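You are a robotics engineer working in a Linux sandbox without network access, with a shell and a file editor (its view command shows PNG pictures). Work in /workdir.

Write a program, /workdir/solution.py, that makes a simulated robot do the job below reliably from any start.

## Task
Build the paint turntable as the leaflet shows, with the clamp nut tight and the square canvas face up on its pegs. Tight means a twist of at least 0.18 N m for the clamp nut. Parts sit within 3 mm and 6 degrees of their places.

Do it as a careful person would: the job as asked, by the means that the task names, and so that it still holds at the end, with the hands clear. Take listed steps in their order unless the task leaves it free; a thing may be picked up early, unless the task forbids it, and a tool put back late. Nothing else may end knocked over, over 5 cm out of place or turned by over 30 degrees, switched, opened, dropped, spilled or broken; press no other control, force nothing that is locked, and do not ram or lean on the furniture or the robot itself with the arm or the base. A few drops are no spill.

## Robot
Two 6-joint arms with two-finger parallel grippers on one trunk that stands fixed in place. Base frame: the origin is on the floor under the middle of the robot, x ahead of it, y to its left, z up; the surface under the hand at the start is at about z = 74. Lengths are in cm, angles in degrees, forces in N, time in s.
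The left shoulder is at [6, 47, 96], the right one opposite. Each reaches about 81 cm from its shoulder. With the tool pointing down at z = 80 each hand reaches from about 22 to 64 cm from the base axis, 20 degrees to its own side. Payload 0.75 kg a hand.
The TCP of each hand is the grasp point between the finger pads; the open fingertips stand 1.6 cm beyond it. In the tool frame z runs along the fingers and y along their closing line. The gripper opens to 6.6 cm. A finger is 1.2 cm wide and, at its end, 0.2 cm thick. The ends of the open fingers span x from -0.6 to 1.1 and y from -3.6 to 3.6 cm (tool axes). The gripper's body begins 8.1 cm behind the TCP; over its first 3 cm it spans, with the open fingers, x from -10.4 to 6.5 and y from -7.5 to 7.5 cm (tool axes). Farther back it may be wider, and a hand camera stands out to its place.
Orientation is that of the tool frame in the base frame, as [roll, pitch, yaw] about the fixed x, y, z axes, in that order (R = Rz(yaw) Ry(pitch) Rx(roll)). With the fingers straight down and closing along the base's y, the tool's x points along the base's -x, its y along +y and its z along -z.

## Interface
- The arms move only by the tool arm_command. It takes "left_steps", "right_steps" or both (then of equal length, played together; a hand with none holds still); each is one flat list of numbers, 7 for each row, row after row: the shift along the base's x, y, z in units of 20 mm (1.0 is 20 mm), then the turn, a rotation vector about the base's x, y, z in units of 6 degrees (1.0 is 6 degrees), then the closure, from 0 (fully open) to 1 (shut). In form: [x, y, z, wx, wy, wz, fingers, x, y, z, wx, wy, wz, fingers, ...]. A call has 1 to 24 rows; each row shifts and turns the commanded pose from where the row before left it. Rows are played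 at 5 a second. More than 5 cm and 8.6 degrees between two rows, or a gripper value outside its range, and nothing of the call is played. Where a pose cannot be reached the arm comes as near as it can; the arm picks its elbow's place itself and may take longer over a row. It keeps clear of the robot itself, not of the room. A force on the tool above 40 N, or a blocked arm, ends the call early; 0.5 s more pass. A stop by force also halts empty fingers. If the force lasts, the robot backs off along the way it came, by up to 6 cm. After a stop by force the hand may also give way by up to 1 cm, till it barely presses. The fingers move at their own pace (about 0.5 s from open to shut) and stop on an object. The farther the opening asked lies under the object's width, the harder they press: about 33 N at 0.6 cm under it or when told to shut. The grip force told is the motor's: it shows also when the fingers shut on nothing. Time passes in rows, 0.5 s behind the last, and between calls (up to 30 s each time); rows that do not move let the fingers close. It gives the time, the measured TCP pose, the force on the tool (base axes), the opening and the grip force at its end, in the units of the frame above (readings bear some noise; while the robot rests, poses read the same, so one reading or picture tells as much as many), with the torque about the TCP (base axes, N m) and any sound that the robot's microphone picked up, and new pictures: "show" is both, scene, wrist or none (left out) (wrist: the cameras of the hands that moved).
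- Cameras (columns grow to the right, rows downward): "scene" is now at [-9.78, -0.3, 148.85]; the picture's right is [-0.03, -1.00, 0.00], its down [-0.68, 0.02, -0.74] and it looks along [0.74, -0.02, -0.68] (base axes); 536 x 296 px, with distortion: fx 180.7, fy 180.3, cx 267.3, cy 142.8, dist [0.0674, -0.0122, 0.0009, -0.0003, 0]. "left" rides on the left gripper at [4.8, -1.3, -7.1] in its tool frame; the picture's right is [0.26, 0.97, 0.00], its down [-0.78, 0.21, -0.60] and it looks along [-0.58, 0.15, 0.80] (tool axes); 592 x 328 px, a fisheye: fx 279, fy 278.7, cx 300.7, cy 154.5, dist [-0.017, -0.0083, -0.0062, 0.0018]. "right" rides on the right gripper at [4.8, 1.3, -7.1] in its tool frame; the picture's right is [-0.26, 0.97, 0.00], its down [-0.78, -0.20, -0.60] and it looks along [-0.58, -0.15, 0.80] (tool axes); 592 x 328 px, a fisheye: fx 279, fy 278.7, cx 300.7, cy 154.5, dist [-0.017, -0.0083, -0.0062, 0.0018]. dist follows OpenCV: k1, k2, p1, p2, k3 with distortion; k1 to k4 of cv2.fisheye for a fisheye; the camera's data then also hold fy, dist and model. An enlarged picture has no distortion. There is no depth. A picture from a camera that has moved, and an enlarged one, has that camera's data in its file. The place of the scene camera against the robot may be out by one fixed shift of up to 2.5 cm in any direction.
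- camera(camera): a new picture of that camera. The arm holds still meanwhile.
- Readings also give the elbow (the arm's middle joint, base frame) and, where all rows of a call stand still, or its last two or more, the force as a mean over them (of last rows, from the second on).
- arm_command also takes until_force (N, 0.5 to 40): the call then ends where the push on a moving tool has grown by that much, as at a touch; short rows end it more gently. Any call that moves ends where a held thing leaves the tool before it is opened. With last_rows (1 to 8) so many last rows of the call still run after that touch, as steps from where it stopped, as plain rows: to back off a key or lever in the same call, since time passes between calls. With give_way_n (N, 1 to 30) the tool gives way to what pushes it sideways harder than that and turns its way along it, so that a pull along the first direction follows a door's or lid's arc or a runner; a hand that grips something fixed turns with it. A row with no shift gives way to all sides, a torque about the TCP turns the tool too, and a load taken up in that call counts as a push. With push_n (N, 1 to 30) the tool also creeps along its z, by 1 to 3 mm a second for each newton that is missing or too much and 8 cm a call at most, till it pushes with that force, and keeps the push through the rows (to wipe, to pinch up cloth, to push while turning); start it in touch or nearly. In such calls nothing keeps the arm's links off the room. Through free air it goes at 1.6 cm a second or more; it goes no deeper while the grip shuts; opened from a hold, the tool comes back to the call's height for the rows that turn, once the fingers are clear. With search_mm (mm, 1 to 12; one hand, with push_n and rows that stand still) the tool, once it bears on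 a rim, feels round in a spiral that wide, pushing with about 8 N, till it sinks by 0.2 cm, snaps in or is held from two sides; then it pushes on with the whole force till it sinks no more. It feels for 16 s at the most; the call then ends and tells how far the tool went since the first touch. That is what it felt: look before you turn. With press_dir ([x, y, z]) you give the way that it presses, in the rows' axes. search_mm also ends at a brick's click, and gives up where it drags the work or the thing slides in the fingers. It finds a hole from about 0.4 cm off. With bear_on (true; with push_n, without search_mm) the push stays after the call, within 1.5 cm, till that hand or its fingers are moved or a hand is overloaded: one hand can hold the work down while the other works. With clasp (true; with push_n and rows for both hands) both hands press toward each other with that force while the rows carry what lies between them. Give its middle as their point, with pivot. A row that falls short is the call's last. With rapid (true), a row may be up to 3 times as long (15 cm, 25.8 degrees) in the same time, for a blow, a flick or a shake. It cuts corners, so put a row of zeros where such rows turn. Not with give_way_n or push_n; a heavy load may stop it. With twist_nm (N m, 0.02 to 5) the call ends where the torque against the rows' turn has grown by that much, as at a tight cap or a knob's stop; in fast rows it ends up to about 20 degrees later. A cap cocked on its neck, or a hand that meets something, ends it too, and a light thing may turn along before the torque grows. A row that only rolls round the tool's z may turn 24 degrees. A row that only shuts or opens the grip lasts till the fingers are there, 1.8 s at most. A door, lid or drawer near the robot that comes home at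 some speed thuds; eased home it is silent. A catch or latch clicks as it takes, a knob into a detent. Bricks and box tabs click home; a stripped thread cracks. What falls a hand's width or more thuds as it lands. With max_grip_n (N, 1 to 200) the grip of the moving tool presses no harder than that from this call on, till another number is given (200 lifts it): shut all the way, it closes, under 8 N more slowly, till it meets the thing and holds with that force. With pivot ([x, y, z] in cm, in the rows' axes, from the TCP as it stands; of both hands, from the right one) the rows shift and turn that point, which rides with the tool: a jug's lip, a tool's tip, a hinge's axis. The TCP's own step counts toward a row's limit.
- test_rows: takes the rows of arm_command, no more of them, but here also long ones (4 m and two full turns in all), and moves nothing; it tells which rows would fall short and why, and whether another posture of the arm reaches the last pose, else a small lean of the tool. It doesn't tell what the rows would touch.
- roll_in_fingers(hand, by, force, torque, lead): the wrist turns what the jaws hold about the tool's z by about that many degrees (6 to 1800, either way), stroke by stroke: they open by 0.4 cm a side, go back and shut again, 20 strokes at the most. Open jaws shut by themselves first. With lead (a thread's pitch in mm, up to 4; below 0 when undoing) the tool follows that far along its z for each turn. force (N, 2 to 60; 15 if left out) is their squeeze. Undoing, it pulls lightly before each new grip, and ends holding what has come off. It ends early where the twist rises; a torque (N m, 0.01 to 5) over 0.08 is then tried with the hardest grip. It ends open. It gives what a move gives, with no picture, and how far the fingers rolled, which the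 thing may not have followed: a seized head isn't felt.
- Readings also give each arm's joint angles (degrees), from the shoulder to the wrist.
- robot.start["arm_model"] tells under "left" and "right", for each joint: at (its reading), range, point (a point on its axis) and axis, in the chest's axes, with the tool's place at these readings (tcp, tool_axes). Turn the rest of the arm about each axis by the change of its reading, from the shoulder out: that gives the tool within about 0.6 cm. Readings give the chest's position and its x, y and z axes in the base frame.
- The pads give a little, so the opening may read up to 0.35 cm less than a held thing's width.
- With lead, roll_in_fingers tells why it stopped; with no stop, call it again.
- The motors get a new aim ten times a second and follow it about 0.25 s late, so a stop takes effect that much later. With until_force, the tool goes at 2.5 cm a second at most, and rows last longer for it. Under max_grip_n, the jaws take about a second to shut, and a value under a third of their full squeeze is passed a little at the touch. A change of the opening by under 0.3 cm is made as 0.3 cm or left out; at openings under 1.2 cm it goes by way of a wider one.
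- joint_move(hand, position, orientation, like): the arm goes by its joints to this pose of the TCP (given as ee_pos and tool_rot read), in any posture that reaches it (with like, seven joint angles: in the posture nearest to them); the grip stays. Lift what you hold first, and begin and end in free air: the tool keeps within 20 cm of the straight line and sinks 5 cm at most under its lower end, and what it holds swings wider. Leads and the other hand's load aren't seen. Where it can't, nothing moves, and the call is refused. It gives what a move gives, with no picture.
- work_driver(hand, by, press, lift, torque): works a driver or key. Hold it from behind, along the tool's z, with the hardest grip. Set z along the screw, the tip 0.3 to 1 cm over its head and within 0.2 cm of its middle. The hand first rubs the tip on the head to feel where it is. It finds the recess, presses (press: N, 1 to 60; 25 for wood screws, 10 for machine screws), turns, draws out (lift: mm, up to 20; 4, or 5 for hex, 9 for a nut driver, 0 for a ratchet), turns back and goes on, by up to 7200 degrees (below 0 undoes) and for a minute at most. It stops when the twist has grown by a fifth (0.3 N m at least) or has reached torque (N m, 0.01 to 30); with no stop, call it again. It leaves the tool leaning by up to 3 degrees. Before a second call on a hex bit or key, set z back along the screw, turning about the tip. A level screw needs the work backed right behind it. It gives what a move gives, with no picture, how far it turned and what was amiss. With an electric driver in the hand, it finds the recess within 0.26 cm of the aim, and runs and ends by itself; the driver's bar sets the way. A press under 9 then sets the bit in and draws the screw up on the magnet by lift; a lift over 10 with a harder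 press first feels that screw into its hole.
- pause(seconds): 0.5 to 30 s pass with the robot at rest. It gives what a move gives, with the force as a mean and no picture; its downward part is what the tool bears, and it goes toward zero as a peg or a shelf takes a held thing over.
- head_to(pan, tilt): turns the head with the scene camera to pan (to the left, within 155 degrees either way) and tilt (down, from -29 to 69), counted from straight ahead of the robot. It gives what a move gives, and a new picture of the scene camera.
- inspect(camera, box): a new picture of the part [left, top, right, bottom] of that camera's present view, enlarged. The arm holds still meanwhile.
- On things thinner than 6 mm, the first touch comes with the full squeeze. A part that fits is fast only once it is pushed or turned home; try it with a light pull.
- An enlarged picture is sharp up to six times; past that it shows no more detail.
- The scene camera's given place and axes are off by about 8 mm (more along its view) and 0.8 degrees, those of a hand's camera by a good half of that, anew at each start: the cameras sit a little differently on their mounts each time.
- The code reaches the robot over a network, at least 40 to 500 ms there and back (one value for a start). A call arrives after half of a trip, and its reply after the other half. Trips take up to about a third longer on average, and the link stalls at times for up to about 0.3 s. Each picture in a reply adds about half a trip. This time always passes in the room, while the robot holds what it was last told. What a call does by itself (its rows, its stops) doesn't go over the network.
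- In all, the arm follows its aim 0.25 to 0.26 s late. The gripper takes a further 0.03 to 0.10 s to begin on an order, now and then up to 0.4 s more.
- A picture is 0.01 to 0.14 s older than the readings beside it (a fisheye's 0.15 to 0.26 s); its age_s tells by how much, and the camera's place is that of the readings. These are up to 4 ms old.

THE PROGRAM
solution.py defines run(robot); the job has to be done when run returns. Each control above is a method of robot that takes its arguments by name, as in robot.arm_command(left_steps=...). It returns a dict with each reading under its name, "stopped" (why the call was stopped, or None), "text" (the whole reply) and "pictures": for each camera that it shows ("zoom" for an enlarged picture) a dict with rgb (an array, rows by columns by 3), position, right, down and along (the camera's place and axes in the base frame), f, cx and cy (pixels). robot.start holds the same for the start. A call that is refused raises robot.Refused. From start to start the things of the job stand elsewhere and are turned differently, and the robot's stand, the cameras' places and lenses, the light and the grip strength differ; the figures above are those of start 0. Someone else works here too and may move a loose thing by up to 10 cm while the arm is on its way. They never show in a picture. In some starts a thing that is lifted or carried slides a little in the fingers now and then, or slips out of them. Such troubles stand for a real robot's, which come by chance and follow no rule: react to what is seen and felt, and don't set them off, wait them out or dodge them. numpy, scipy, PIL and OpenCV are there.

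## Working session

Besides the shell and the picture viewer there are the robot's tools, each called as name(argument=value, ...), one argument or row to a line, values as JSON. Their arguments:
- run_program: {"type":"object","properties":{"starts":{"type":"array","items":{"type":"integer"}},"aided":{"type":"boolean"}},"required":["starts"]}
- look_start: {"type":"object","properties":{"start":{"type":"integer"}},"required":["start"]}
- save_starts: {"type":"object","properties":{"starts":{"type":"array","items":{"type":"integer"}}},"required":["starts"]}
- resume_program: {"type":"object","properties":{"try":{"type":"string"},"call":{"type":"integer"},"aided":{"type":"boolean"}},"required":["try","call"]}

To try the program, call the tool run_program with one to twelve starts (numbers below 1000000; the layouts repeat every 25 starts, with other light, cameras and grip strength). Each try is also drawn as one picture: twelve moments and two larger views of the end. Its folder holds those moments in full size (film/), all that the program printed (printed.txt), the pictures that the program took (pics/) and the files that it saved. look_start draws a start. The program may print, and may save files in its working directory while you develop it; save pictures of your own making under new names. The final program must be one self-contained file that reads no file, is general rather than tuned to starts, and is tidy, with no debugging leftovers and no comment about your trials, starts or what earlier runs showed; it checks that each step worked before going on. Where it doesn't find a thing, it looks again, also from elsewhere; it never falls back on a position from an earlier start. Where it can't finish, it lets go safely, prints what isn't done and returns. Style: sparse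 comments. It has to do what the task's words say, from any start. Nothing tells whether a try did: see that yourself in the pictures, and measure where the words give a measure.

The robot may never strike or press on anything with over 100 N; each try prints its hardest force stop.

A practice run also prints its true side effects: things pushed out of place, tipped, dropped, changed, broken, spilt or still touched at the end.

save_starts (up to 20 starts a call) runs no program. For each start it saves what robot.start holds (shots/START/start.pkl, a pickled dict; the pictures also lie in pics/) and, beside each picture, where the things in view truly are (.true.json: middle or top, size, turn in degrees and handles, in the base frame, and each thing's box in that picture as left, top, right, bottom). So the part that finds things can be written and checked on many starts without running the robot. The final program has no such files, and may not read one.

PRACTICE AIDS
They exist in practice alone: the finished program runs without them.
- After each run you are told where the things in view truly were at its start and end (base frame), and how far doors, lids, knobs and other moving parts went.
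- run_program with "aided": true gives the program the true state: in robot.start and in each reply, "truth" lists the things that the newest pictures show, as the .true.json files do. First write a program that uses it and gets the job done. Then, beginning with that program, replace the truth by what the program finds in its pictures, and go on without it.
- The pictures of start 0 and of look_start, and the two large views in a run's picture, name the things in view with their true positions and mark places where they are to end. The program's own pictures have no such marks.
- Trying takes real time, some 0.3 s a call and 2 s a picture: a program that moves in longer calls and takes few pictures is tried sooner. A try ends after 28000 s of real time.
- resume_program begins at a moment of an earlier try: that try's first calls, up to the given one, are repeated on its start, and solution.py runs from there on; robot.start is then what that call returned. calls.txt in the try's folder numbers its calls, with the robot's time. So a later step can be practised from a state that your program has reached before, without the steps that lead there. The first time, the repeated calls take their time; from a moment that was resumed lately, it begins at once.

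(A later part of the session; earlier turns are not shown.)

```bash
cd /workdir && cat src/h_handle.py
```

```text
# ---------------------------------------------------------------- taking and setting down

SOFT_GRIP, LIGHT_GRIP = 9, 2


def retreat(tool, kind=None):
    """The way by which a hand comes and goes, so that its camera keeps the part in view."""
    return -tool[:3, 2] if kind is CANVAS else unit(EZ - 2 * tool[:3, 2])


class Handler(Bench):
    """Finds loose parts, takes them and sets them down."""

    def blinds(self):
        """What may hide a loose part from a camera."""
        return Group([(PLATFORM_MODEL, pose()), (LEAFLET_MODEL, self.leaflet)]
                     + self.fixed_bodies()[1:] + self.rotor_bodies()
                     + [(thing.kind.solid, thing.T) for thing in self.things if thing.kind not in LOOSE])

    def wanted(self, kind):
        return kind.count - sum(thing.kind is kind for thing in self.on_base + self.on_rotor)

    def found(self, kind):
        """The known parts of a kind that are still to be built in; a stray one comes before all others."""
        things = [thing for thing in self.things if thing.kind is kind]
        return [thing for thing in things if thing.stray] or things

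    def loose_in(self, view, centre, halves, kinds):
        plan = Plan(view, centre, halves, self.ground, self.blinds())
        return [thing for kind in kinds if self.wanted(kind) for thing in plan.find(kind, 6 + kind.count)
                if not any(kind is ghost.kind and np.linalg.norm(thing.middle - ghost.middle) < 2 for ghost in self.ghosts)]

    def survey(self, rows=(12, 42)):
        """Finds the loose parts from the head."""
        self.park()
        found = []
        for x, y in itertools.product((-10, 12), rows):
            centre, halves = apply(self.ground.board, [x, y, 0]), np.array([14, 19])
            view = self.overview(centre + Block(np.r_[-halves, -1], np.r_[halves, 3]).corners)
            found += self.loose_in(view, centre, halves, LOOSE)
        self.things = [thing for thing in self.things if thing.kind not in LOOSE] + sort_out(found, self.wanted, view)

    def hover(self, hand, point, distance=7.0):
        """Brings a hand to where its camera looks down at a point."""
        for lean in range(10, 70, 8):
            T = pose(point, tool_axes(heading(point - hand.shoulder), lean * DEG))
            T = shifted(T, retreat(T) * distance)
            if hand.strain(hand.joints(T)) < 0.6 and self.room(hand, [hand.joints(T)], hand.shape(OPENING), self.bodies())[0][0] > 1:
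                break
        self.park(self.other(hand))
        hand.closure = 0.0
        self.travel(hand, T)

    def hunt(self, kind):
        """Looks all over the table for a missing part, first from the head and then from the hands."""
        self.survey((-48, -18, 12, 42))
        for x, y in ((-14, 44), (-14, 24), (6, 44), (6, 24), (-10, 4), (8, 4), (-12, -16), (8, -16)):
            if self.found(kind):
                return
            hand, centre = self.left if y > 0 else self.right, apply(self.ground.board, [x, y, 0])
            try:
                self.hover(hand, centre, 19)
            except Trouble:
                continue
            view = hand.look()
            self.things += sort_out([thing for thing in self.loose_in(view, centre, np.array([14, 14]), [kind])
                                     if thing.score > 0.3 and not mistaken(thing, self.things, view)], self.wanted, view)

    def leaning_panel(self, views, kind):
        """The wall or canvas about the rack that best explains the edges which the known panels leave over."""
        rack, screen = self.ground.board @ pose([0, -29, 0]), Group(self.lying() + self.fixed_bodies())
        for view, (solid, T) in itertools.product(views, self.lying() + [(BOARD_MODEL, self.ground.board)]):
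            T = Fit([view], solid, T, [0.3] * 3 + [0.02] * 3, (8, 4), screen=screen).T
            for uv in Trace(view, solid, T, 1, screen).uv:
                cv2.circle(view.blind, np.rint(uv).astype(int), 3, 1, -1)
        upright = pose([0, -CANVAS_HEIGHT / 2, CANVAS_HALF], RACKED_CANVAS[:3, :3]) if kind is CANVAS else pose()
        poses = [rack @ pose(EZ * z, turn(EX * tilt * DEG)) @ upright for z in (0, 1.5) for tilt in range(-72, 73, 4)]
        shifts = (lattice(0.25, 2.7, 15, 0) * [3, 1, 1]) @ rack[:3, :3].T
        found = []
        for start in [T for view in views for T in search(view, kind.solid, poses, shifts, 3, 10)]:
            T = Fit(views, kind.solid, start, [1, 1, 0.6, 0.1, 0.1, 0.1], (12, 8, 5), screen=screen).T
            fits = [Fit([view], kind.solid, T, [0.2] * 3 + [0.005] * 3, (6, 4), screen=screen) for view in views]
            found.append(Thing(kind, T, np.mean([(fit.score - 0.3) * fit.seen for fit in fits])))
        return max(found, key=lambda thing: thing.score)

    def hunt_panel(self, kind):
        """Looks for a wall or the canvas that has slipped: back in a free slot of the rack, or else leaning there."""
        board = self.ground.board
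        for slot in RACKED_WALLS[::-1] if kind is WALL else [RACKED_CANVAS]:
            thing = Thing(kind, board @ slot)
            if all(abs((thing.middle - other.middle) @ board[:3, 1]) > 2 for other in self.things if other.kind not in LOOSE):
                self.hover(self.right, thing.middle + [-5, 0, 5], 12)
                if self.spot_racked(self.right.look(), thing, 8) and thing.score > 0.5:
                    self.things.append(thing)
                    return
        views = []
        for y in (-36, -22):
            self.hover(self.right, apply(board, [-6, y, 8]), 17)
            views.append(self.right.look())
        self.park()
        views.append(self.overview(apply(board, Block((-20, -50, 0), (20, -12, 15)).corners)))
        for k, view in enumerate(views): keep(view, f'{self.robot.n}_lean{k}')  #dev
        thing = self.leaning_panel(views, kind)
        print('leaning', thing.middle, thing.score, show(offset(thing.T, pose())))  #dev
        self.things += [thing] * bool(thing.score > 0.13)

    def spot(self, view, thing, scope):
        """Looks for a part within `scope` of where it was, and notes where it is."""
        kind = thing.kind
        self.last_view = view  #dev
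        if thing.stray:
            return True
        if kind not in LOOSE:
            return self.spot_racked(view, thing, scope)
        halves = np.full(2, scope + kind.radius + 2.5)
        plan = Plan(view, thing.middle, halves, self.ground, self.blinds(), 0.08 if scope < 4 and not kind.long else 0.12)
        rest = [known for known in self.things if known is not thing]
        found = [other for other in plan.find(kind, 4 if scope < 4 else 9) + [plan.track(thing, 0.8)]
                 if np.linalg.norm(other.middle - thing.middle) < max(scope, 4.5 * kind.long) and other.score > 0.25
                 and not mistaken(other, rest, view) and all(np.linalg.norm(other.middle - known.middle) > 1.5 for known in rest)]
        if found:
            best = max(found, key=lambda other: other.score - 0.03 * np.linalg.norm(other.middle - thing.middle))
            thing.T, thing.score = kind.nearest(best.T, thing.T), best.score
        return bool(found)

    def spot_racked(self, view, thing, scope):
        screen = Group([(other.kind.solid, other.T) for other in self.things if other is not thing and other.kind not in LOOSE])
        shifts = lattice(0.2, scope, 0.5, 0.3) @ self.ground.board[:3, :3].T
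        starts = [thing.T] + search(view, thing.kind.solid, [thing.T], shifts, 2, 3, screen)
        foot = pose([*thing.middle[:2], BOARD], self.ground.board[:3, :3])
        sigma = play(foot, thing.T, [1, 0.25, 0.2, 0.04, 0.01, 0.015])
        fit = max((Fit([view], thing.kind.solid, T, sigma, (6, 3), thing.T, screen) for T in starts), key=lambda f: f.score)
        if fit.score > 0.35:
            thing.T, thing.score = fit.T, fit.score
        return fit.score > 0.35

    def ways(self, hand, kind, T, opening, grasps=None, without=None, by=0.0):
        """For each grasp the cost and the tool pose of the best way to apply it to a part at T, the turntable turned `by`."""
        tools = [T @ S @ G for G in grasps or kind.grasps for S in kind.turns]
        cost = np.array([1.5 * (1 + tool[2, 2]) if tool[2, 2] < 0.1 else np.inf for tool in tools])
        for i in np.flatnonzero(np.isfinite(cost)):
            q = hand.joints(tools[i])
            cost[i] += 3 * hand.strain(q) + 0.1 * abs(q[5]) if hand.strain(q) <= self.most_strain else np.inf
            cost[i] += sum(2 for B in self.blunders if np.linalg.norm(offset(tools[i], B) / np.repeat([3, 25 * DEG], 3)) < 1)
        shape, standing = hand.shape(min(kind.width + opening, OPENING)), self.standing()
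        floors = [body for body in standing if body[0] in (TABLE_MODEL, BOARD_MODEL, PLATE_MODEL)]
        built = [body for body in standing if body[0] not in (TABLE_MODEL, BOARD_MODEL, PLATE_MODEL)]
        built += self.rotor_bodies(by)
        for up, back in ((0, 0), (0, 2.5), (4.5, 0), (0, 2.8 if kind is CANVAS else 6), (2.2, 0)):
            rows = cost.reshape(-1, len(kind.turns))
            rows[rows > rows.min(1, keepdims=True) + (2.5 if up or back else 1e3)] = np.inf
            some = np.flatnonzero(np.isfinite(cost))
            if not len(some):
                break
            postures = [hand.joints(shifted(tools[i], up * EZ + back * retreat(tools[i], kind))) for i in some]
            low, spare, free = self.room(hand, postures, shape, floors * (not up), built + [(kind.solid, T)] * (not up), self.lying(without))
            cost[some] += 6 * ramp(low, 0.04, -0.12) + 0.5 * ramp(spare, 0.7, 0) + 2.5 * ramp(free, 1.1, 0.1) ** 2
            strained = np.array([hand.strain(q) for q in postures]) > self.most_strain
            cost[some[(np.minimum(spare, low) < -0.12) | (free < 0.1) | strained]] = np.inf
        rows = cost.reshape(-1, len(kind.turns))
        return rows.min(1), [tools[i * len(kind.turns) + k] for i, k in enumerate(rows.argmin(1))]

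    def pick(self, hand, thing, G):
        """Takes a part with grasp G. Returns False if the part turns out not to be where it was thought to be."""
        kind = thing.kind
        for distance, scope in ((7.0, 3.0), (2.5, 1.2)):
            options = [(*self.ways(hand, kind, thing.T, opening, [G], thing), opening) for opening in (1.2, 2.0)]
            cost, (tool,), opening = min(options, key=lambda option: option[0][0] - 0.3 * option[2])
            if np.isinf(cost[0]):
                return False
            hand.closure = 1 - min(kind.width + opening, OPENING) / OPENING
            self.travel(hand, shifted(tool, retreat(tool, kind) * distance))
            before, wide = thing.T, hand.look() if scope > 2 or kind.long else None
            near = wide if kind.long else hand.look(thing.middle + lattice(1, 1, 1, 0) * (scope + kind.radius + 1))
            if not (self.spot(near, thing, scope) or self.spot(wide or hand.look(), thing, 13)):
                self.things.remove(thing)
                self.ghosts += [thing] * (not kind.long)
                raise Trouble(f"the {kind.name} is not where it was")
            if np.linalg.norm(thing.T[:3, 3] - before[:3, 3]) > scope or angle_between(thing.T[:3, 2], before[:3, 2]) > 0.2 + 0.07 * scope:
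                return False
            for other in self.things:
                if scope > 2 and other is not thing and other.kind in LOOSE and np.linalg.norm(other.middle - thing.middle) < 12:
                    self.spot(wide, other, 1.5)
        tool = thing.T @ inv(before) @ tool
        hand.go(shifted(tool, 0.1 * EZ), step=1.2)
        hand.settle(tool, 0.15, weight=(1, 1, 1.5, 1, 1, 1), tries=5)
        if hand.T[2, 3] < tool[2, 3] + 0.45:
            hand.fingers(0, SOFT_GRIP)
        if hand.closure < 1 or not hand.gripping(kind.width):
            self.blunders.append(tool)
            self.things = [other for other in self.things if other is not thing or kind in LOOSE]
            hand.fingers(kind.width + opening)
            hand.go(shifted(hand.T, retreat(tool, kind) * 6), step=1.5)
            raise Trouble(f"the fingers missed the {kind.name}")
        hand.fingers(0)
        self.things.remove(thing)
        hand.held = Thing(kind, inv(G))
        self.lift(hand, 4.5)
        self.check_load(hand, [self.load_view(hand)], askew=30 * DEG * hand.crooked())
        return True

    def lift(self, hand, by):
        hand.follow([self.raised(hand, hand.T, hand.T[2, 3] + z) for z in np.arange(1.5, by + 0.1, 1.5)])

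    def let_go(self, hand, opening=0.9):
        kind, hand.held = hand.held.kind, None
        hand.fingers(kind.width + opening)
        hand.go(shifted(hand.T, retreat(hand.T, kind) * (2.8 if kind is CANVAS else 4.5)), step=1.5, free=False)

    def put_down(self, hand, goal, tool):
        """Sets the held part down on the ground."""
        kind = hand.held.kind
        self.travel(hand, shifted(self.aimed(hand, goal, tool), (3 if kind in LOOSE else 4.5) * EZ))
        self.check_load(hand, [self.load_view(hand)], askew=7 * DEG * hand.crooked())
        tool = self.aimed(hand, goal)
        hand.go(shifted(tool, 0.25 * EZ), step=1.2)
        hand.settle(shifted(tool, 0.03 * EZ), 0.1, weight=(0.3, 0.3, 1, 1.5, 1.5, 0.5), tries=4, free=False)
        T = hand.T @ hand.held.T
        if kind in LOOSE:
            R = swing(T[:3, 2], max((R[:, 2] for R in kind.rests), key=lambda axis: axis @ T[:3, 2])) @ T[:3, :3]
            T = self.ground.dropped(kind, pose(apply(T, kind.middle) - R @ kind.middle, R))
        self.things.append(Thing(kind, T))
        self.let_go(hand, 0.9 + hand.crooked())

    def load_view(self, hand):
        return hand.look(None if hand.held.kind.long else apply(hand.T @ hand.held.T, hand.held.kind.solid.bounds.corners * 1.3))

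    def check_load(self, hand, views, screen=(), aside=0.04, askew=0.0):
        """Measures how the held part sits in the fingers; it may be off their middle by `aside` and their faces by `askew`."""
        kind, T, views = hand.held.kind, hand.T @ hand.held.T, [view.whole for view in views]
        if not hand.gripping(kind.width):
            hand.held = None
            raise Trouble(f"the {kind.name} slipped out of the fingers")
        screen = Group(hand.finger_bodies() + list(screen))
        body = Squashed(kind.solid, min((hand.gap + 0.18) / kind.width, 1)) if kind is WASHER else kind.solid
        pad = hand.T @ pose([0.2, 0, 1.1])
        starts = [pad @ pose(R=turn(way)) @ inv(pad) @ T for way in lattice(8 * DEG, askew, 17 * DEG, askew)]
        slide = 1.3 if kind in (YELLOW, BLUE) else 0.7
        shifts = lattice(0.2 if askew else 0.1, slide, aside, slide) @ pad[:3, :3].T
        starts = [T] + search(views[0], body, starts, shifts, int(views[0].f[0] / 150) + 1, 3, screen)
        sigma = play(pad, T, [0.4, aside, 0.4, 0.025 + askew, 0.2, 0.025 + askew])
        fit = max((Fit(views, body, S, sigma, (int(views[0].f[0] / 70) + 4, 4), T, screen) for S in starts), key=lambda f: f.score)
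        hand.held = Thing(kind, inv(hand.T) @ fit.T, fit.score)
        self.last_view = views[-1]  #dev
        return fit.score

    def check_base(self, hand, views):
        """Measures the base's pose as this hand finds it."""
        body = Group(self.fixed_parts())
        screen = Group(hand.load() + self.rotor_bodies())
        starts = [self.base] + search(views[0], body, [self.anchor], lattice(0.15, 0.3, 0.3, 0.3), 3, 2, screen)
        sigma = [0.3, 0.3, 0.3, 0.012, 0.012, 0.012]
        fit = max((Fit(views[:1], body, T, sigma, (8, 4), self.anchor, screen) for T in starts), key=lambda f: f.score)
        if fit.score < 0.25:
            raise Trouble("the base is not where it was")
        if fit.score > 0.4:
            self.ground.base = Fit(views, body, fit.T, sigma, (8, 4), self.anchor, screen).T if len(views) > 1 else fit.T
        return fit.score

    def base_view(self, margin=0.0):
        view = self.overview(apply(self.anchor, Block((-15 - margin, -15 - margin, 0), (15 + margin, 15 + margin, 14)).corners))
        view.screen = Group([body for hand in self.hands for body in hand.bodies(hand.T, hand.gap) + [hand.forearm()]])
        return view

    def align_head(self):
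        """Makes the head's close pictures agree with the hands on the base's place."""
        self.anchor = self.base
        fit = Fit([self.base_view()], Group(self.fixed_parts()), self.anchor, [0.5, 0.5, 0.5, 0.003, 0.003, 0.01], (6, 3, 3),
                  screen=Group(self.rotor_bodies()))
        if fit.score > 0.5:
            self.head = self.anchor @ inv(fit.T) @ self.head

    def witness(self):
        """A close picture from the head, by which the base is found anew."""
        body = Group(self.fixed_parts())
        for scope, step, turns in ((0.6, 0.15, [0]), (12, 0.4, range(-30, 31, 3))):
            view = self.base_view(scope)
            screen = Group(self.left.load() + self.right.load() + self.rotor_bodies() + self.lying())
            starts = search(view, body, [self.anchor @ spin(a * DEG) for a in turns], lattice(step, scope, scope, 0), 2, 3, screen)
            fit = max((Fit([view], body, T, [0.5, 0.5, 0.01, 0.0005, 0.0005, 0.02], (5, 3), screen=screen) for T in starts),
                      key=lambda f: f.score)
            print('witness %.2f' % fit.score, fit.count, show(offset(fit.T, self.anchor)))  #dev
            if fit.score > 0.5:
                self.ground.base = self.anchor = level(fit.T, BOARD)
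                return view
        raise Trouble("the base is not to be seen")

    def witnesses(self):
        """Close pictures from the head and from the left hand, both placed by the base that they show."""
        place, right = apply(self.anchor, [-9, 33, 24]), self.right
        if np.linalg.norm(self.left.T[:3, 3] - place) > 3:
            self.left.closure = 0.0
            self.travel(self.left, pose(place, tool_axes(heading(self.anchor[:3, 3] - place), 15 * DEG)))
        views = [self.witness()]
        view = self.left.look(apply(self.anchor, Block((-14, -14, 0), (14, 14, 13)).corners))
        view.whole, view.screen = view, Group(right.bodies(right.T, right.gap) + [right.forearm()])
        screen = Group(right.load() + self.rotor_bodies() + self.fixed_bodies()[len(BASE.members):] + self.lying())
        starts = search(view, BASE, [self.anchor], lattice(0.2, 0.8, 0.8, 0.8), 2, 3, screen)
        fit = max((Fit([view], BASE, T, [0.4] * 3 + [0.008] * 3, (6, 3, 3), self.anchor, screen) for T in starts), key=lambda f: f.score)
        print('left sees %.2f' % fit.score, fit.count, show(offset(fit.T, self.anchor)))  #dev
        view.T = self.anchor @ inv(fit.T) @ view.T
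        return views + [view] * bool(fit.score > 0.4)

    def check_rotor(self, hand, views, scope):
        """Measures the turntable's pose, which may have turned by `scope`."""
        body, T = Group(self.turning_parts()), self.base @ pose(EZ * HUB_SEAT) @ spin(heading(self.rotor[:3, 0]))
        screen = Group(hand.load() + [(HAND_MODEL, self.other(hand).T)])
        turned = [T @ spin(a) for a in lattice(3 * DEG, scope)[:, 0]]
        starts = [T] + search(views[0], body, turned, lattice(0.1, 0.11, 0.11, 0.11), int(views[0].f[0] / 200) + 1, 3, screen)
        sigma = play(T, T, [0.06, 0.06, 0.04, 0.008, 0.008, 0.5])
        reaches = (int(views[-1].f[0] / 100) + 4, 4)
        fit = max((Fit(views, body, S, sigma, reaches, T, screen) for S in starts), key=lambda f: f.score)
        if fit.score > 0.3:
            self.rotor = inv(self.base) @ fit.T
        self.last_view = views[-1]  #dev
        return fit.score

    def aimed(self, hand, goal, tool=None):
        """The tool pose near `tool` that brings the held part to goal."""
        return hand.held.kind.nearest(goal, (hand.T if tool is None else tool) @ hand.held.T) @ inv(hand.held.T)

    def lower(self, hand, tool, entry):
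        """Eases the held part down to a tool pose, which it may first touch `entry` above it.

        The shoulder alone makes the step into touch, since the other joints would jerk the part aside.
        """
        point, kind = hand.held.T[:3, 3], hand.held.kind
        arc = jacobian(hand.shoulder, hand.joints(tool), point)[:3, 1]

        def at(height):
            return shifted(tool, EZ * min(height, entry) + arc / arc[2] * max(height - entry, 0))

        stuck, waited, lowest = 0, 0, np.inf
        while True:
            height = -hand.error(tool, point, 1)[2]
            miss = np.linalg.norm(hand.error(at(height), point, (1, 1, 0, 0, 0, kind.lever[2] - 3)))
            if entry + 0.05 < height < entry + 0.5 and miss > (0.09 if kind.long else 0.06) and waited < 8:
                waited += 1
                hand.inch(at(max(height, entry + 0.2)), point, (1, 1, 0.3) + kind.lever)
                continue
            stuck, lowest = (0, height) if height < lowest - 0.08 else (stuck + 1, lowest)
            if height < 0.1 or stuck >= 3 + 3 * (height > entry + 0.15):
                return
            touching, free = stuck and height < entry + 0.12, height > entry + 0.4
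            step = 0.3 + 0.05 * stuck * (not touching or not kind.long)
            if entry - 0.1 < height < entry + 0.5 and not touching:
                hand.follow([hand.read - np.eye(6)[1] * step / arc[2]], free)
            else:
                hand.inch(at(max(height - step, -0.15)), point, (1, 1, 1) + kind.lever, free, True)

    def press(self, hand, R, tip, goal, most):
        """Bears straight down with a point of the tool till it sinks no more. Returns its height over the point `goal`."""
        force, aside, stuck, lowest = 0.0, np.zeros(3), 0, np.inf
        while stuck < 2:
            height = apply(hand.T, tip)[2] - goal[2]
            if height < -0.5:
                break
            target = goal + EZ * max(height - 0.35, -0.4)
            hand.lean_on(pose(target + aside - R @ tip, R), -EZ * force, tip)
            short = target - apply(hand.T, tip)
            stuck, lowest = (stuck + (force >= most), lowest) if height > lowest - 0.1 else (0, height)
            force, aside = np.clip(force - 11 * short[2], 0, most), np.clip(aside + 0.6 * short * [1, 1, 0], -0.6, 0.6)
        height = apply(hand.T, tip)[2] - goal[2]
        hand.lean_on(hand.T, -EZ * force / 3, tip)
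        return height
```

```bash
cd /workdir && cat src/i_build.py
```

```text
# ---------------------------------------------------------------- building

Leg = collections.namedtuple("Leg", "thing hand G tool seat by T")


class Builder(Handler):

    def stages(self, thing):
        """Free places where a part may be set down for another grip."""
        kind, found = thing.kind, []
        spots = [apply(self.base, [x, y, 0]) for x, y in ((-10.5, 5.5), (-11, -1), (-5.5, 10.5), (-7.5, 7.5), (-8, 2), (2, 11))]
        spots += [apply(self.ground.board, [x, y, 0]) for x, y in ((-6, 20), (-5, 29), (-4, 38), (4, 24), (4, 34))]
        tilts = [] if kind is PEG else [np.eye(3)]
        if kind is PEG or kind is HUB and thing.T[2, 2] < 0.7:
            tilts += [turn(EZ * a * DEG) @ kind.rests[-1 if kind is PEG else 1] for a in range(0, 360, 60)]
        if kind.long:
            tilts = [turn(EZ * a * DEG) for a in (0, 45, 90, 135)]
        bodies = [body for body in self.bodies(thing) if body[0] not in (TABLE_MODEL, BOARD_MODEL, PLATE_MODEL)]
        for R in tilts:
            fitting = []
            for spot in spots:
                T = self.ground.dropped(kind, pose(spot - R @ kind.middle, R))
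                cloud = apply(T, kind.cloud)
                if np.ptp(self.ground.height(cloud * 1.0)) == 0 and clearance(np.c_[cloud, np.full(len(cloud), 1.2)][None], bodies)[0] > 0:
                    fitting.append(T)
            found += fitting if len(tilts) == 1 else fitting[:2] + fitting[2:][-2:]
        return found

    def route(self, kind, goals):
        """The first leg of the cheapest way to bring a part of this kind to any goal (a seat, and a turn of the turntable)."""
        known = {}

        def costs(node, hand, thing):
            if (id(node), hand) not in known:
                seat, by, T = node
                known[id(node), hand] = self.ways(hand, kind, T, 0.6 if seat else 1.2, None, thing, by)
            return known[id(node), hand]

        def legs(a, b, thing):
            for hand in self.hands:
                if np.isfinite(costs(a, hand, thing)[0]).any():
                    put, tools = costs(b, hand, thing)
                    total = costs(a, hand, thing)[0] + (1.5 * put + self.bother(hand, *b) if b[0] else put + 1.5)
                    yield total.min(), Leg(thing, hand, kind.grasps[total.argmin()], tools[total.argmin()], *b)

        ends = [(seat, by, self.place_of(seat, by)) for seat, by in goals]
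        starts = [(thing, (None, 0.0, thing.T)) for thing in self.found(kind)]
        best = min([option for thing, start in starts for end in ends for option in legs(start, end, thing)] + [(np.inf, None)], key=first)
        if best[0] < 4.5 or not starts or kind not in LOOSE:
            return best[1]
        thing, start = min(starts, key=lambda item: min(costs(item[1], hand, item[0])[0].min() for hand in self.hands))
        waiting = [(None, 0.0, T) for T in self.stages(thing)]
        reached, (cost, leg, node) = {}, (0.0, None, start)
        while cost + 1.5 < best[0]:
            for other in waiting:
                for more, step in legs(node, other, thing):
                    if cost + more < reached.get(id(other), (np.inf,))[0]:
                        reached[id(other)] = cost + more, leg or step, other
            if not reached:
                break
            cost, leg, node = reached.pop(id(min(reached.values(), key=first)[2]))
            waiting = [other for other in waiting if other is not node]
            best = min([best] + [(cost + more, leg) for end in ends for more, _ in legs(node, end, thing)], key=first)
        print('route', best[0], len(known))  #dev
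        return best[1]

    def snatch(self, thing):
        """A leg that takes a part by any grasp, only to set it down elsewhere."""
        grasps = thing.kind.grasps + SLANTING_GRASPS.get(thing.kind, [])
        slant = np.array([3 * max(G[2, 2] + 0.6, 0) for G in grasps]) * (thing.kind not in (HUB, PEG))
        totals = [(self.ways(hand, thing.kind, thing.T, 1.2, grasps, thing)[0] + slant, hand) for hand in self.hands]
        total, hand = min(totals, key=lambda item: item[0].min())
        print('snatch', thing.kind.name, total)  #dev
        return Leg(thing, hand, grasps[total.argmin()], None, None, 0.0, None) if np.isfinite(total.min()) else None

    def detour(self, thing):
        """A leg that sets aside a part which has no way to its seat, or else a neighbour that hinders the hand."""
        leg, things = self.snatch(thing), self.things
        neighbours = [other for other in things if other is not thing and other.kind in LOOSE]
        for other in sorted(neighbours, key=lambda other: np.linalg.norm(other.middle - thing.middle))[:3]:
            if leg is None:
                self.things = [kept for kept in things if kept is not other]
                hinders, self.things = self.snatch(thing), things
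                leg = hinders and self.snatch(other)
        return leg

    def rakings(self, hand, thing):
        """Ways for shut fingers to draw one end of a lying arm toward the shoulder: cost, and tool poses."""
        end = min((apply(thing.T, [x, 0, ARM_HEIGHT / 2]) for x in (-7.4, 7.4)), key=lambda end: np.linalg.norm(end - hand.shoulder))
        way = flat(heading(thing.T[:3, 0]) + np.pi / 2)
        way *= np.sign(way @ (hand.shoulder - end))
        tips = end + np.outer(np.linspace(-3.3, 2.1, 10), way)
        tips[:, 2] = [self.ground.height(tip + lattice(0.9, 0.9, 0.9, 0)).max() + 0.48 for tip in tips]
        for lean, swivel, roll in itertools.product(range(0, 55, 3), (-30, -15, 0, 15, 30), (-90, 0, 90)):
            R = tool_axes(heading(end - hand.shoulder) + swivel * DEG, lean * DEG) @ about_z(roll * DEG)
            tools = [pose(tip - R @ FINGERTIP, R) for tip in [tips[0] + 4 * EZ, *tips, tips[-1] + 4 * EZ]]
            joints = [hand.joints(T) for T in tools]
            strain = max(hand.strain(q) for q in joints)
            if strain < self.most_strain:
                spare, free = self.room(hand, joints, hand.shape(0.0), self.standing() + self.rotor_bodies(), self.lying(thing))
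                behind, = self.room(hand, joints[:2], hand.shape(0.0), [(thing.kind.solid, thing.T)])
                if min(spare.min(), behind.min()) > 0:
                    yield 2 * strain - 4 * R[:, 2] @ way + 3 * ramp(free.min(), 1.0, -0.5) + ramp(behind.min(), 0.8, 0.1), tools

    def nearer(self, point):
        return min(self.hands, key=lambda hand: np.linalg.norm(point - hand.shoulder))

    def has_shifted(self, thing):
        """Looks at a part from close by, and tells whether it lies elsewhere than was thought."""
        hand, before = self.nearer(thing.middle), thing.middle
        self.hover(hand, thing.middle, 9)
        if not self.spot(hand.look(), thing, 13):
            self.things.remove(thing)
            return True
        return np.linalg.norm(thing.middle - before) > 1

    def rake(self, thing):
        """Swings an arm that no grip can reach into a better place, if the fingertips get to it."""
        hand = self.nearer(thing.middle)
        cost, tools = min([*self.rakings(hand, thing), (np.inf, None)], key=first)
        print('rake', cost, tools and tools[1])  #dev
        if tools is None:
            return False
        hand.closure = 1.0
        self.travel(hand, tools[0])
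        hand.settle(tools[1], 0.15, weight=(1, 1, 1.5, 1, 1, 1), tries=4)
        hand.go(*tools[2:-1], step=1.0, free=False)
        hand.go(shifted(tools[-3], 0.3 * EZ), tools[-1], step=1.5)
        self.survey()
        return True

    def set_aside(self, hand):
        """Sets the held part down on any free place, as level as the grip allows."""
        kind, options = hand.held.kind, [(np.inf, None, None)]
        for T, roll in itertools.product(self.stages(Thing(kind, hand.T @ hand.held.T)), (0, -10, 10, -20, 20, -32, 32)):
            T = self.ground.dropped(kind, T @ pose(R=turn(EX * roll * DEG)))
            (cost,), (tool,) = self.ways(hand, kind, T, 0.9 + hand.crooked(), [inv(hand.held.T)])
            options.append((cost + abs(roll) / 10, T, tool))
        cost, T, tool = min(options, key=first)
        print('set aside', cost, T)  #dev
        if np.isinf(cost):
            raise Trouble(f"there is no place to set the {kind.name} down")
        self.put_down(hand, T, tool)

    def bother(self, hand, seat, by, T):
        """The further cost of a goal: for turning the turntable, for a hole that the nut hides, and for a wall's slant."""
        outward, home = (point - self.base[:3, 3] for point in (T[:3, 3], hand.shoulder))
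        behind = seat.kind is PEG and abs(wrap(heading(outward) - heading(home))) > 125 * DEG
        return (0.7 + 0.2 * abs(by)) * (by != 0) + 2 * behind + 3 * angle_between(seat.T[:3, 2], EZ) * (seat.kind is WALL)

    def goals(self, seats):
        """For each eighth of a turn the seat that gets there soonest, and the turn that it takes."""
        kind, found = seats[0].kind, {}
        period = 8 if kind is PEG else 4 if kind.long else 2
        for k in (0, 1, -1, 2, -2, 3, -3, 4):
            for seat in seats:
                found.setdefault((round(heading(seat.T[:3, 0]) / (45 * DEG)) + k) % period, (seat, k * 45 * DEG))
        return list(found.values())

    def fetch(self, seats):
        """Takes a part so that it can be put in one of the seats, turning the turntable or changing the grip on the way."""
        kind, turns = seats[0].kind, 2 * (seats[0].kind in (BLUE, WASHER, NUT, PEG))
        if self.leg and self.leg.hand.held:
            return self.leg
        for _ in range(14):
            if kind in LOOSE and not self.found(kind):
                self.hunt(kind)
            if kind not in LOOSE and sum(thing.kind is kind for thing in self.things) < self.wanted(kind):
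                self.hunt_panel(kind)
            if not self.found(kind):
                self.ghosts = []
                raise Trouble(f"the {kind.name} is not to be found")
            leg = self.route(kind, self.goals(seats) if turns else [(seat, 0.0) for seat in seats])
            thing = self.found(kind)[0]
            if leg is None and kind in LOOSE:
                leg = self.detour(thing)
            if leg is None and not (turns and np.linalg.norm(thing.middle - self.base[:3, 3]) < 16):
                if kind in LOOSE and (self.has_shifted(thing) or kind.long and self.rake(thing)):
                    continue
                if self.most_strain == UTMOST_STRAIN:
                    raise Trouble(f"the {kind.name} is out of reach")
                self.most_strain = UTMOST_STRAIN
                continue
            if leg: print('leg', kind.name, leg.hand.name, leg.G[:3,3], *(() if leg.T is None else ('lean %.0f' % np.degrees(angle_between(leg.tool[:3,2],-EZ)), bool(leg.seat), np.degrees(leg.by), leg.T[:3,3])))  #dev
            if leg is None or leg.by:
                self.turn_to(heading(self.rotor[:3, 0]) + (leg.by if leg else 40 * DEG), 8 * DEG)
                turns -= 1
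                continue
            if kind in LOOSE:
                self.park(self.other(leg.hand))
            if not self.pick(leg.hand, leg.thing, leg.G):
                continue
            if leg.T is None or leg.hand.crooked():
                self.set_aside(leg.hand)
            elif leg.seat is None:
                self.put_down(leg.hand, leg.T, leg.tool)
            else:
                self.leg = leg
                return leg
            self.most_strain = 1.0
        raise Trouble(f"the {kind.name} cannot be taken")

    def place_of(self, seat, by=0.0):
        return self.base @ self.rotor @ spin(by) @ seat.T if seat.turning else self.base @ seat.T

    def measure(self, hand, seat):
        """Measures the held part and its seat in the same pictures."""
        kind, T = hand.held.kind, hand.T @ hand.held.T
        if kind not in LOOSE:
            views = self.witnesses()
            self.last_view, self.last_wide = views[0], views[-1]  #dev
            if self.check_load(hand, views, self.rotor_bodies() + self.fixed_bodies() + self.lying(), 0.3, 2 * DEG) < 0.3:
                raise Trouble(f"the {kind.name} is not to be seen in the fingers")
            self.last_view, self.last_wide = views[0], views[-1]  #dev
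            return
        mouth = apply(self.place_of(seat), EZ * seat.rims[0])
        part = lattice(1.8, 1.8, 1.8, 0) + kind.middle if kind.long else kind.solid.bounds.corners * 1.2
        wide, near = hand.look(), hand.look(np.vstack([apply(T, part), mouth + lattice(1.5, 1.5, 1.5, 0)]))
        self.check_load(hand, [wide, near] if kind.long else [near], self.rotor_bodies())
        self.check_base(hand, [wide] if seat.turning else [wide, near])
        if seat.turning:
            self.check_rotor(hand, [near] if len(self.on_rotor) == 1 else [wide, near], 10 * DEG)
        self.last_view, self.last_wide = near, wide  #dev

    def aim(self, hand, seat):
        """The tool pose that seats the held part, how high the part stands over its seat, and whether it is in."""
        self.measure(hand, seat)
        self.note('', hand, seat)  #dev
        tool = self.aimed(hand, self.place_of(seat))
        feet = apply(hand.held.T, seat.kind.feet)
        misses = (apply(hand.T, feet) - apply(tool, feet)) @ level(self.place_of(seat), 0)[:3, :3]
        height = misses[:, 2].max()
        return tool, height, height < seat.safe and np.abs(misses[:, :2]).max() < 1 or (np.abs(misses) < seat.mouth).all()

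    def insert(self, hand, seat, tool):
        """Sets the held part into its seat. It is lifted and aimed anew when it lands on the rim, but never once it is in."""
        self.travel(hand, shifted(self.aimed(hand, self.place_of(seat), tool), EZ * (seat.entry + (1.8 if seat.kind in LOOSE else 2.8))))
        if seat.kind is PEG:
            hand.fingers(0, LIGHT_GRIP)
        (tool, height, _), probe = self.aim(hand, seat), max(seat.rest, seat.safe - 0.5)
        if seat.entry > seat.rims[0]:
            hand.settle(shifted(tool, EZ * (seat.entry + 0.45)), 0.14, hand.held.T[:3, 3])
            self.lower(hand, shifted(tool, EZ * (seat.rims[0] + 0.4)), seat.entry - seat.rims[0] - 0.4)
        drifts = [np.zeros(3)]
        for attempt in range(14):
            rim, room = (seat.rims[0], 0.45) if height > seat.rims[0] - 0.25 or len(seat.rims) == 1 else (seat.rims[1], 0.33)
            if attempt or seat.entry == seat.rims[0]:
                hand.settle(shifted(tool, EZ * (rim + room)), 0.12, hand.held.T[:3, 3], (1, 1, 0.3 + 0.4 * bool(attempt)) + seat.kind.lever)
            tool = self.aim(hand, seat)[0]
            aside = flat(2.4 * attempt) * 0.025 * np.sqrt(max(attempt - 2, 0)) - np.mean(drifts, 0).clip(-0.1, 0.1)
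            self.lower(hand, shifted(tool, aside + probe * EZ), rim - probe)
            tool, height, entered = self.aim(hand, seat)
            if entered:
                if height > seat.rest + 0.2:
                    self.lower(hand, shifted(tool, seat.rest * EZ), np.inf)
                return
            drifts.append(-hand.error(tool, hand.held.T[:3, 3], 1)[:3] * [1, 1, 0] - aside)
        raise Trouble(f"the {seat.kind.name} does not go in")

    def note(self, *what):  #dev
        pass  #dev
  #dev
    def shoves(self, hand, by):
        """Ways for shut fingers to push an arm round by an angle: cost, and tool poses from behind the arm to its end."""
        way, shape = np.sign(by), hand.shape(0.0)
        bare = shape * [1, 1, 1, 0]
        still = self.standing() + self.lying()
        arms = [heading(self.base[:3, :3] @ self.rotor[:3, :3] @ thing.T[:3, 0]) + side
                for thing in self.on_rotor if thing.kind.long for side in (0, np.pi)]
        for arm, lean, swivel in itertools.product(arms, (0, 12, 24, 36), (0, -25, 25)):
            R = tool_axes(heading(self.base[:3, 3] - hand.shoulder) + swivel * DEG, lean * DEG)

            def tool(angle):
                return pose(apply(self.base, 5.0 * EZ) + 7.7 * flat(angle) - R @ FINGERTIP, R)

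            ends = [hand.joints(tool(arm + by - way * a * DEG)) for a in range(42, 5, -2)]
            if max(hand.strain(ends[0]), hand.strain(ends[-1])) > 1:
                continue
            touching = self.room(hand, ends, bare, self.rotor_bodies(by))[0] < 0
            lag = (43 - 2 * touching.argmax()) * DEG
            turned = np.linspace(-way * 12 * DEG, by, int(abs(by) / (10 * DEG)) + 3)
            tools = [tool(arm + a - way * lag) for a in turned]
            joints = [hand.joints(T) for T in tools]
            strain = max(hand.strain(q) for q in joints + [hand.joints(shifted(tools[k], 6 * EZ)) for k in (0, -1)])
            if touching[0] or not touching.any() or strain > 1:
                continue
            ahead = [self.room(hand, [q], shape, self.rotor_bodies(a + way * 12 * DEG))[0] for q, a in zip(joints, turned)]
            spare = min(self.room(hand, joints, shape, still)[0].min(), np.min(ahead))
            if spare > 0.2:
                yield 3 * strain + lean / 40 + 2 * ramp(spare, 1.0, 0.2) + 2 * lag, tools

    def sight_rotor(self, hand, scope):
        """Measures the turntable, and tells its two arms apart by their colours."""
        view = hand.look()
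        self.check_base(hand, [view])
        if len(self.on_rotor) == 1:
            view = hand.look(apply(self.base @ self.rotor, HUB_MODEL.bounds.corners))
        score = self.check_rotor(hand, [view], scope if len(self.on_rotor) == 2 else min(scope, 46 * DEG))
        if len(self.on_rotor) > 2:
            along = np.array([(x, 0, FLANGE + ARM_HEIGHT) for x in np.arange(-8.4, 8.5, 0.4) if abs(x) > 2])
            blueness = []
            for angle in (0, np.pi / 2):
                uv = view.pixels(apply(self.base @ self.rotor @ spin(angle), along))
                colour = np.log(view.sample(view.rgb, uv[None])[0][view.usable(uv)] + 6.0)
                blueness.append(np.median(colour[:, 2] - colour[:, 0]) if len(colour) > 4 else 0)
            if blueness[0] > blueness[1] + 0.3:
                self.rotor = self.rotor @ spin(np.pi / 2)
                for thing in self.on_rotor:
                    thing.T = spin(-np.pi / 2 * (thing.kind is PEG)) @ thing.T
        return score

    def turn_to(self, angle, within, period=2 * np.pi):
        """Pushes the turntable round till its yellow arm points the given way."""
        for _ in range(12):
            by = wrap(angle - heading(self.rotor[:3, 0]), period)
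            if abs(by) < within:
                return
            for most in np.array([100, 70, 45, 25]) * DEG:
                by = np.clip(by, -most, most)
                options = [(*shove, hand) for hand in self.hands for shove in self.shoves(hand, by - np.sign(by) * DEG)]
                if options:
                    break
            else:
                raise Trouble("no hand can push the turntable round")
            cost, tools, hand = min(options, key=first)
            print('shove', np.degrees(by), hand.name, cost, len(options))  #dev
            self.park(self.other(hand))
            hand.closure = 1.0
            self.travel(hand, shifted(tools[0], 6 * EZ))
            hand.go(*tools, step=1.2, free=False)
            hand.go(nudged(tools[-1], 0.7 * offset(tools[-2], tools[-1])), shifted(tools[-2], 7 * EZ), step=1.5, free=False)
            self.rotor = self.rotor @ spin(by)
            hand.fingers(OPENING)
            self.sight_rotor(hand, 44 * DEG)
        raise Trouble("the turntable does not stay where it is turned")
```

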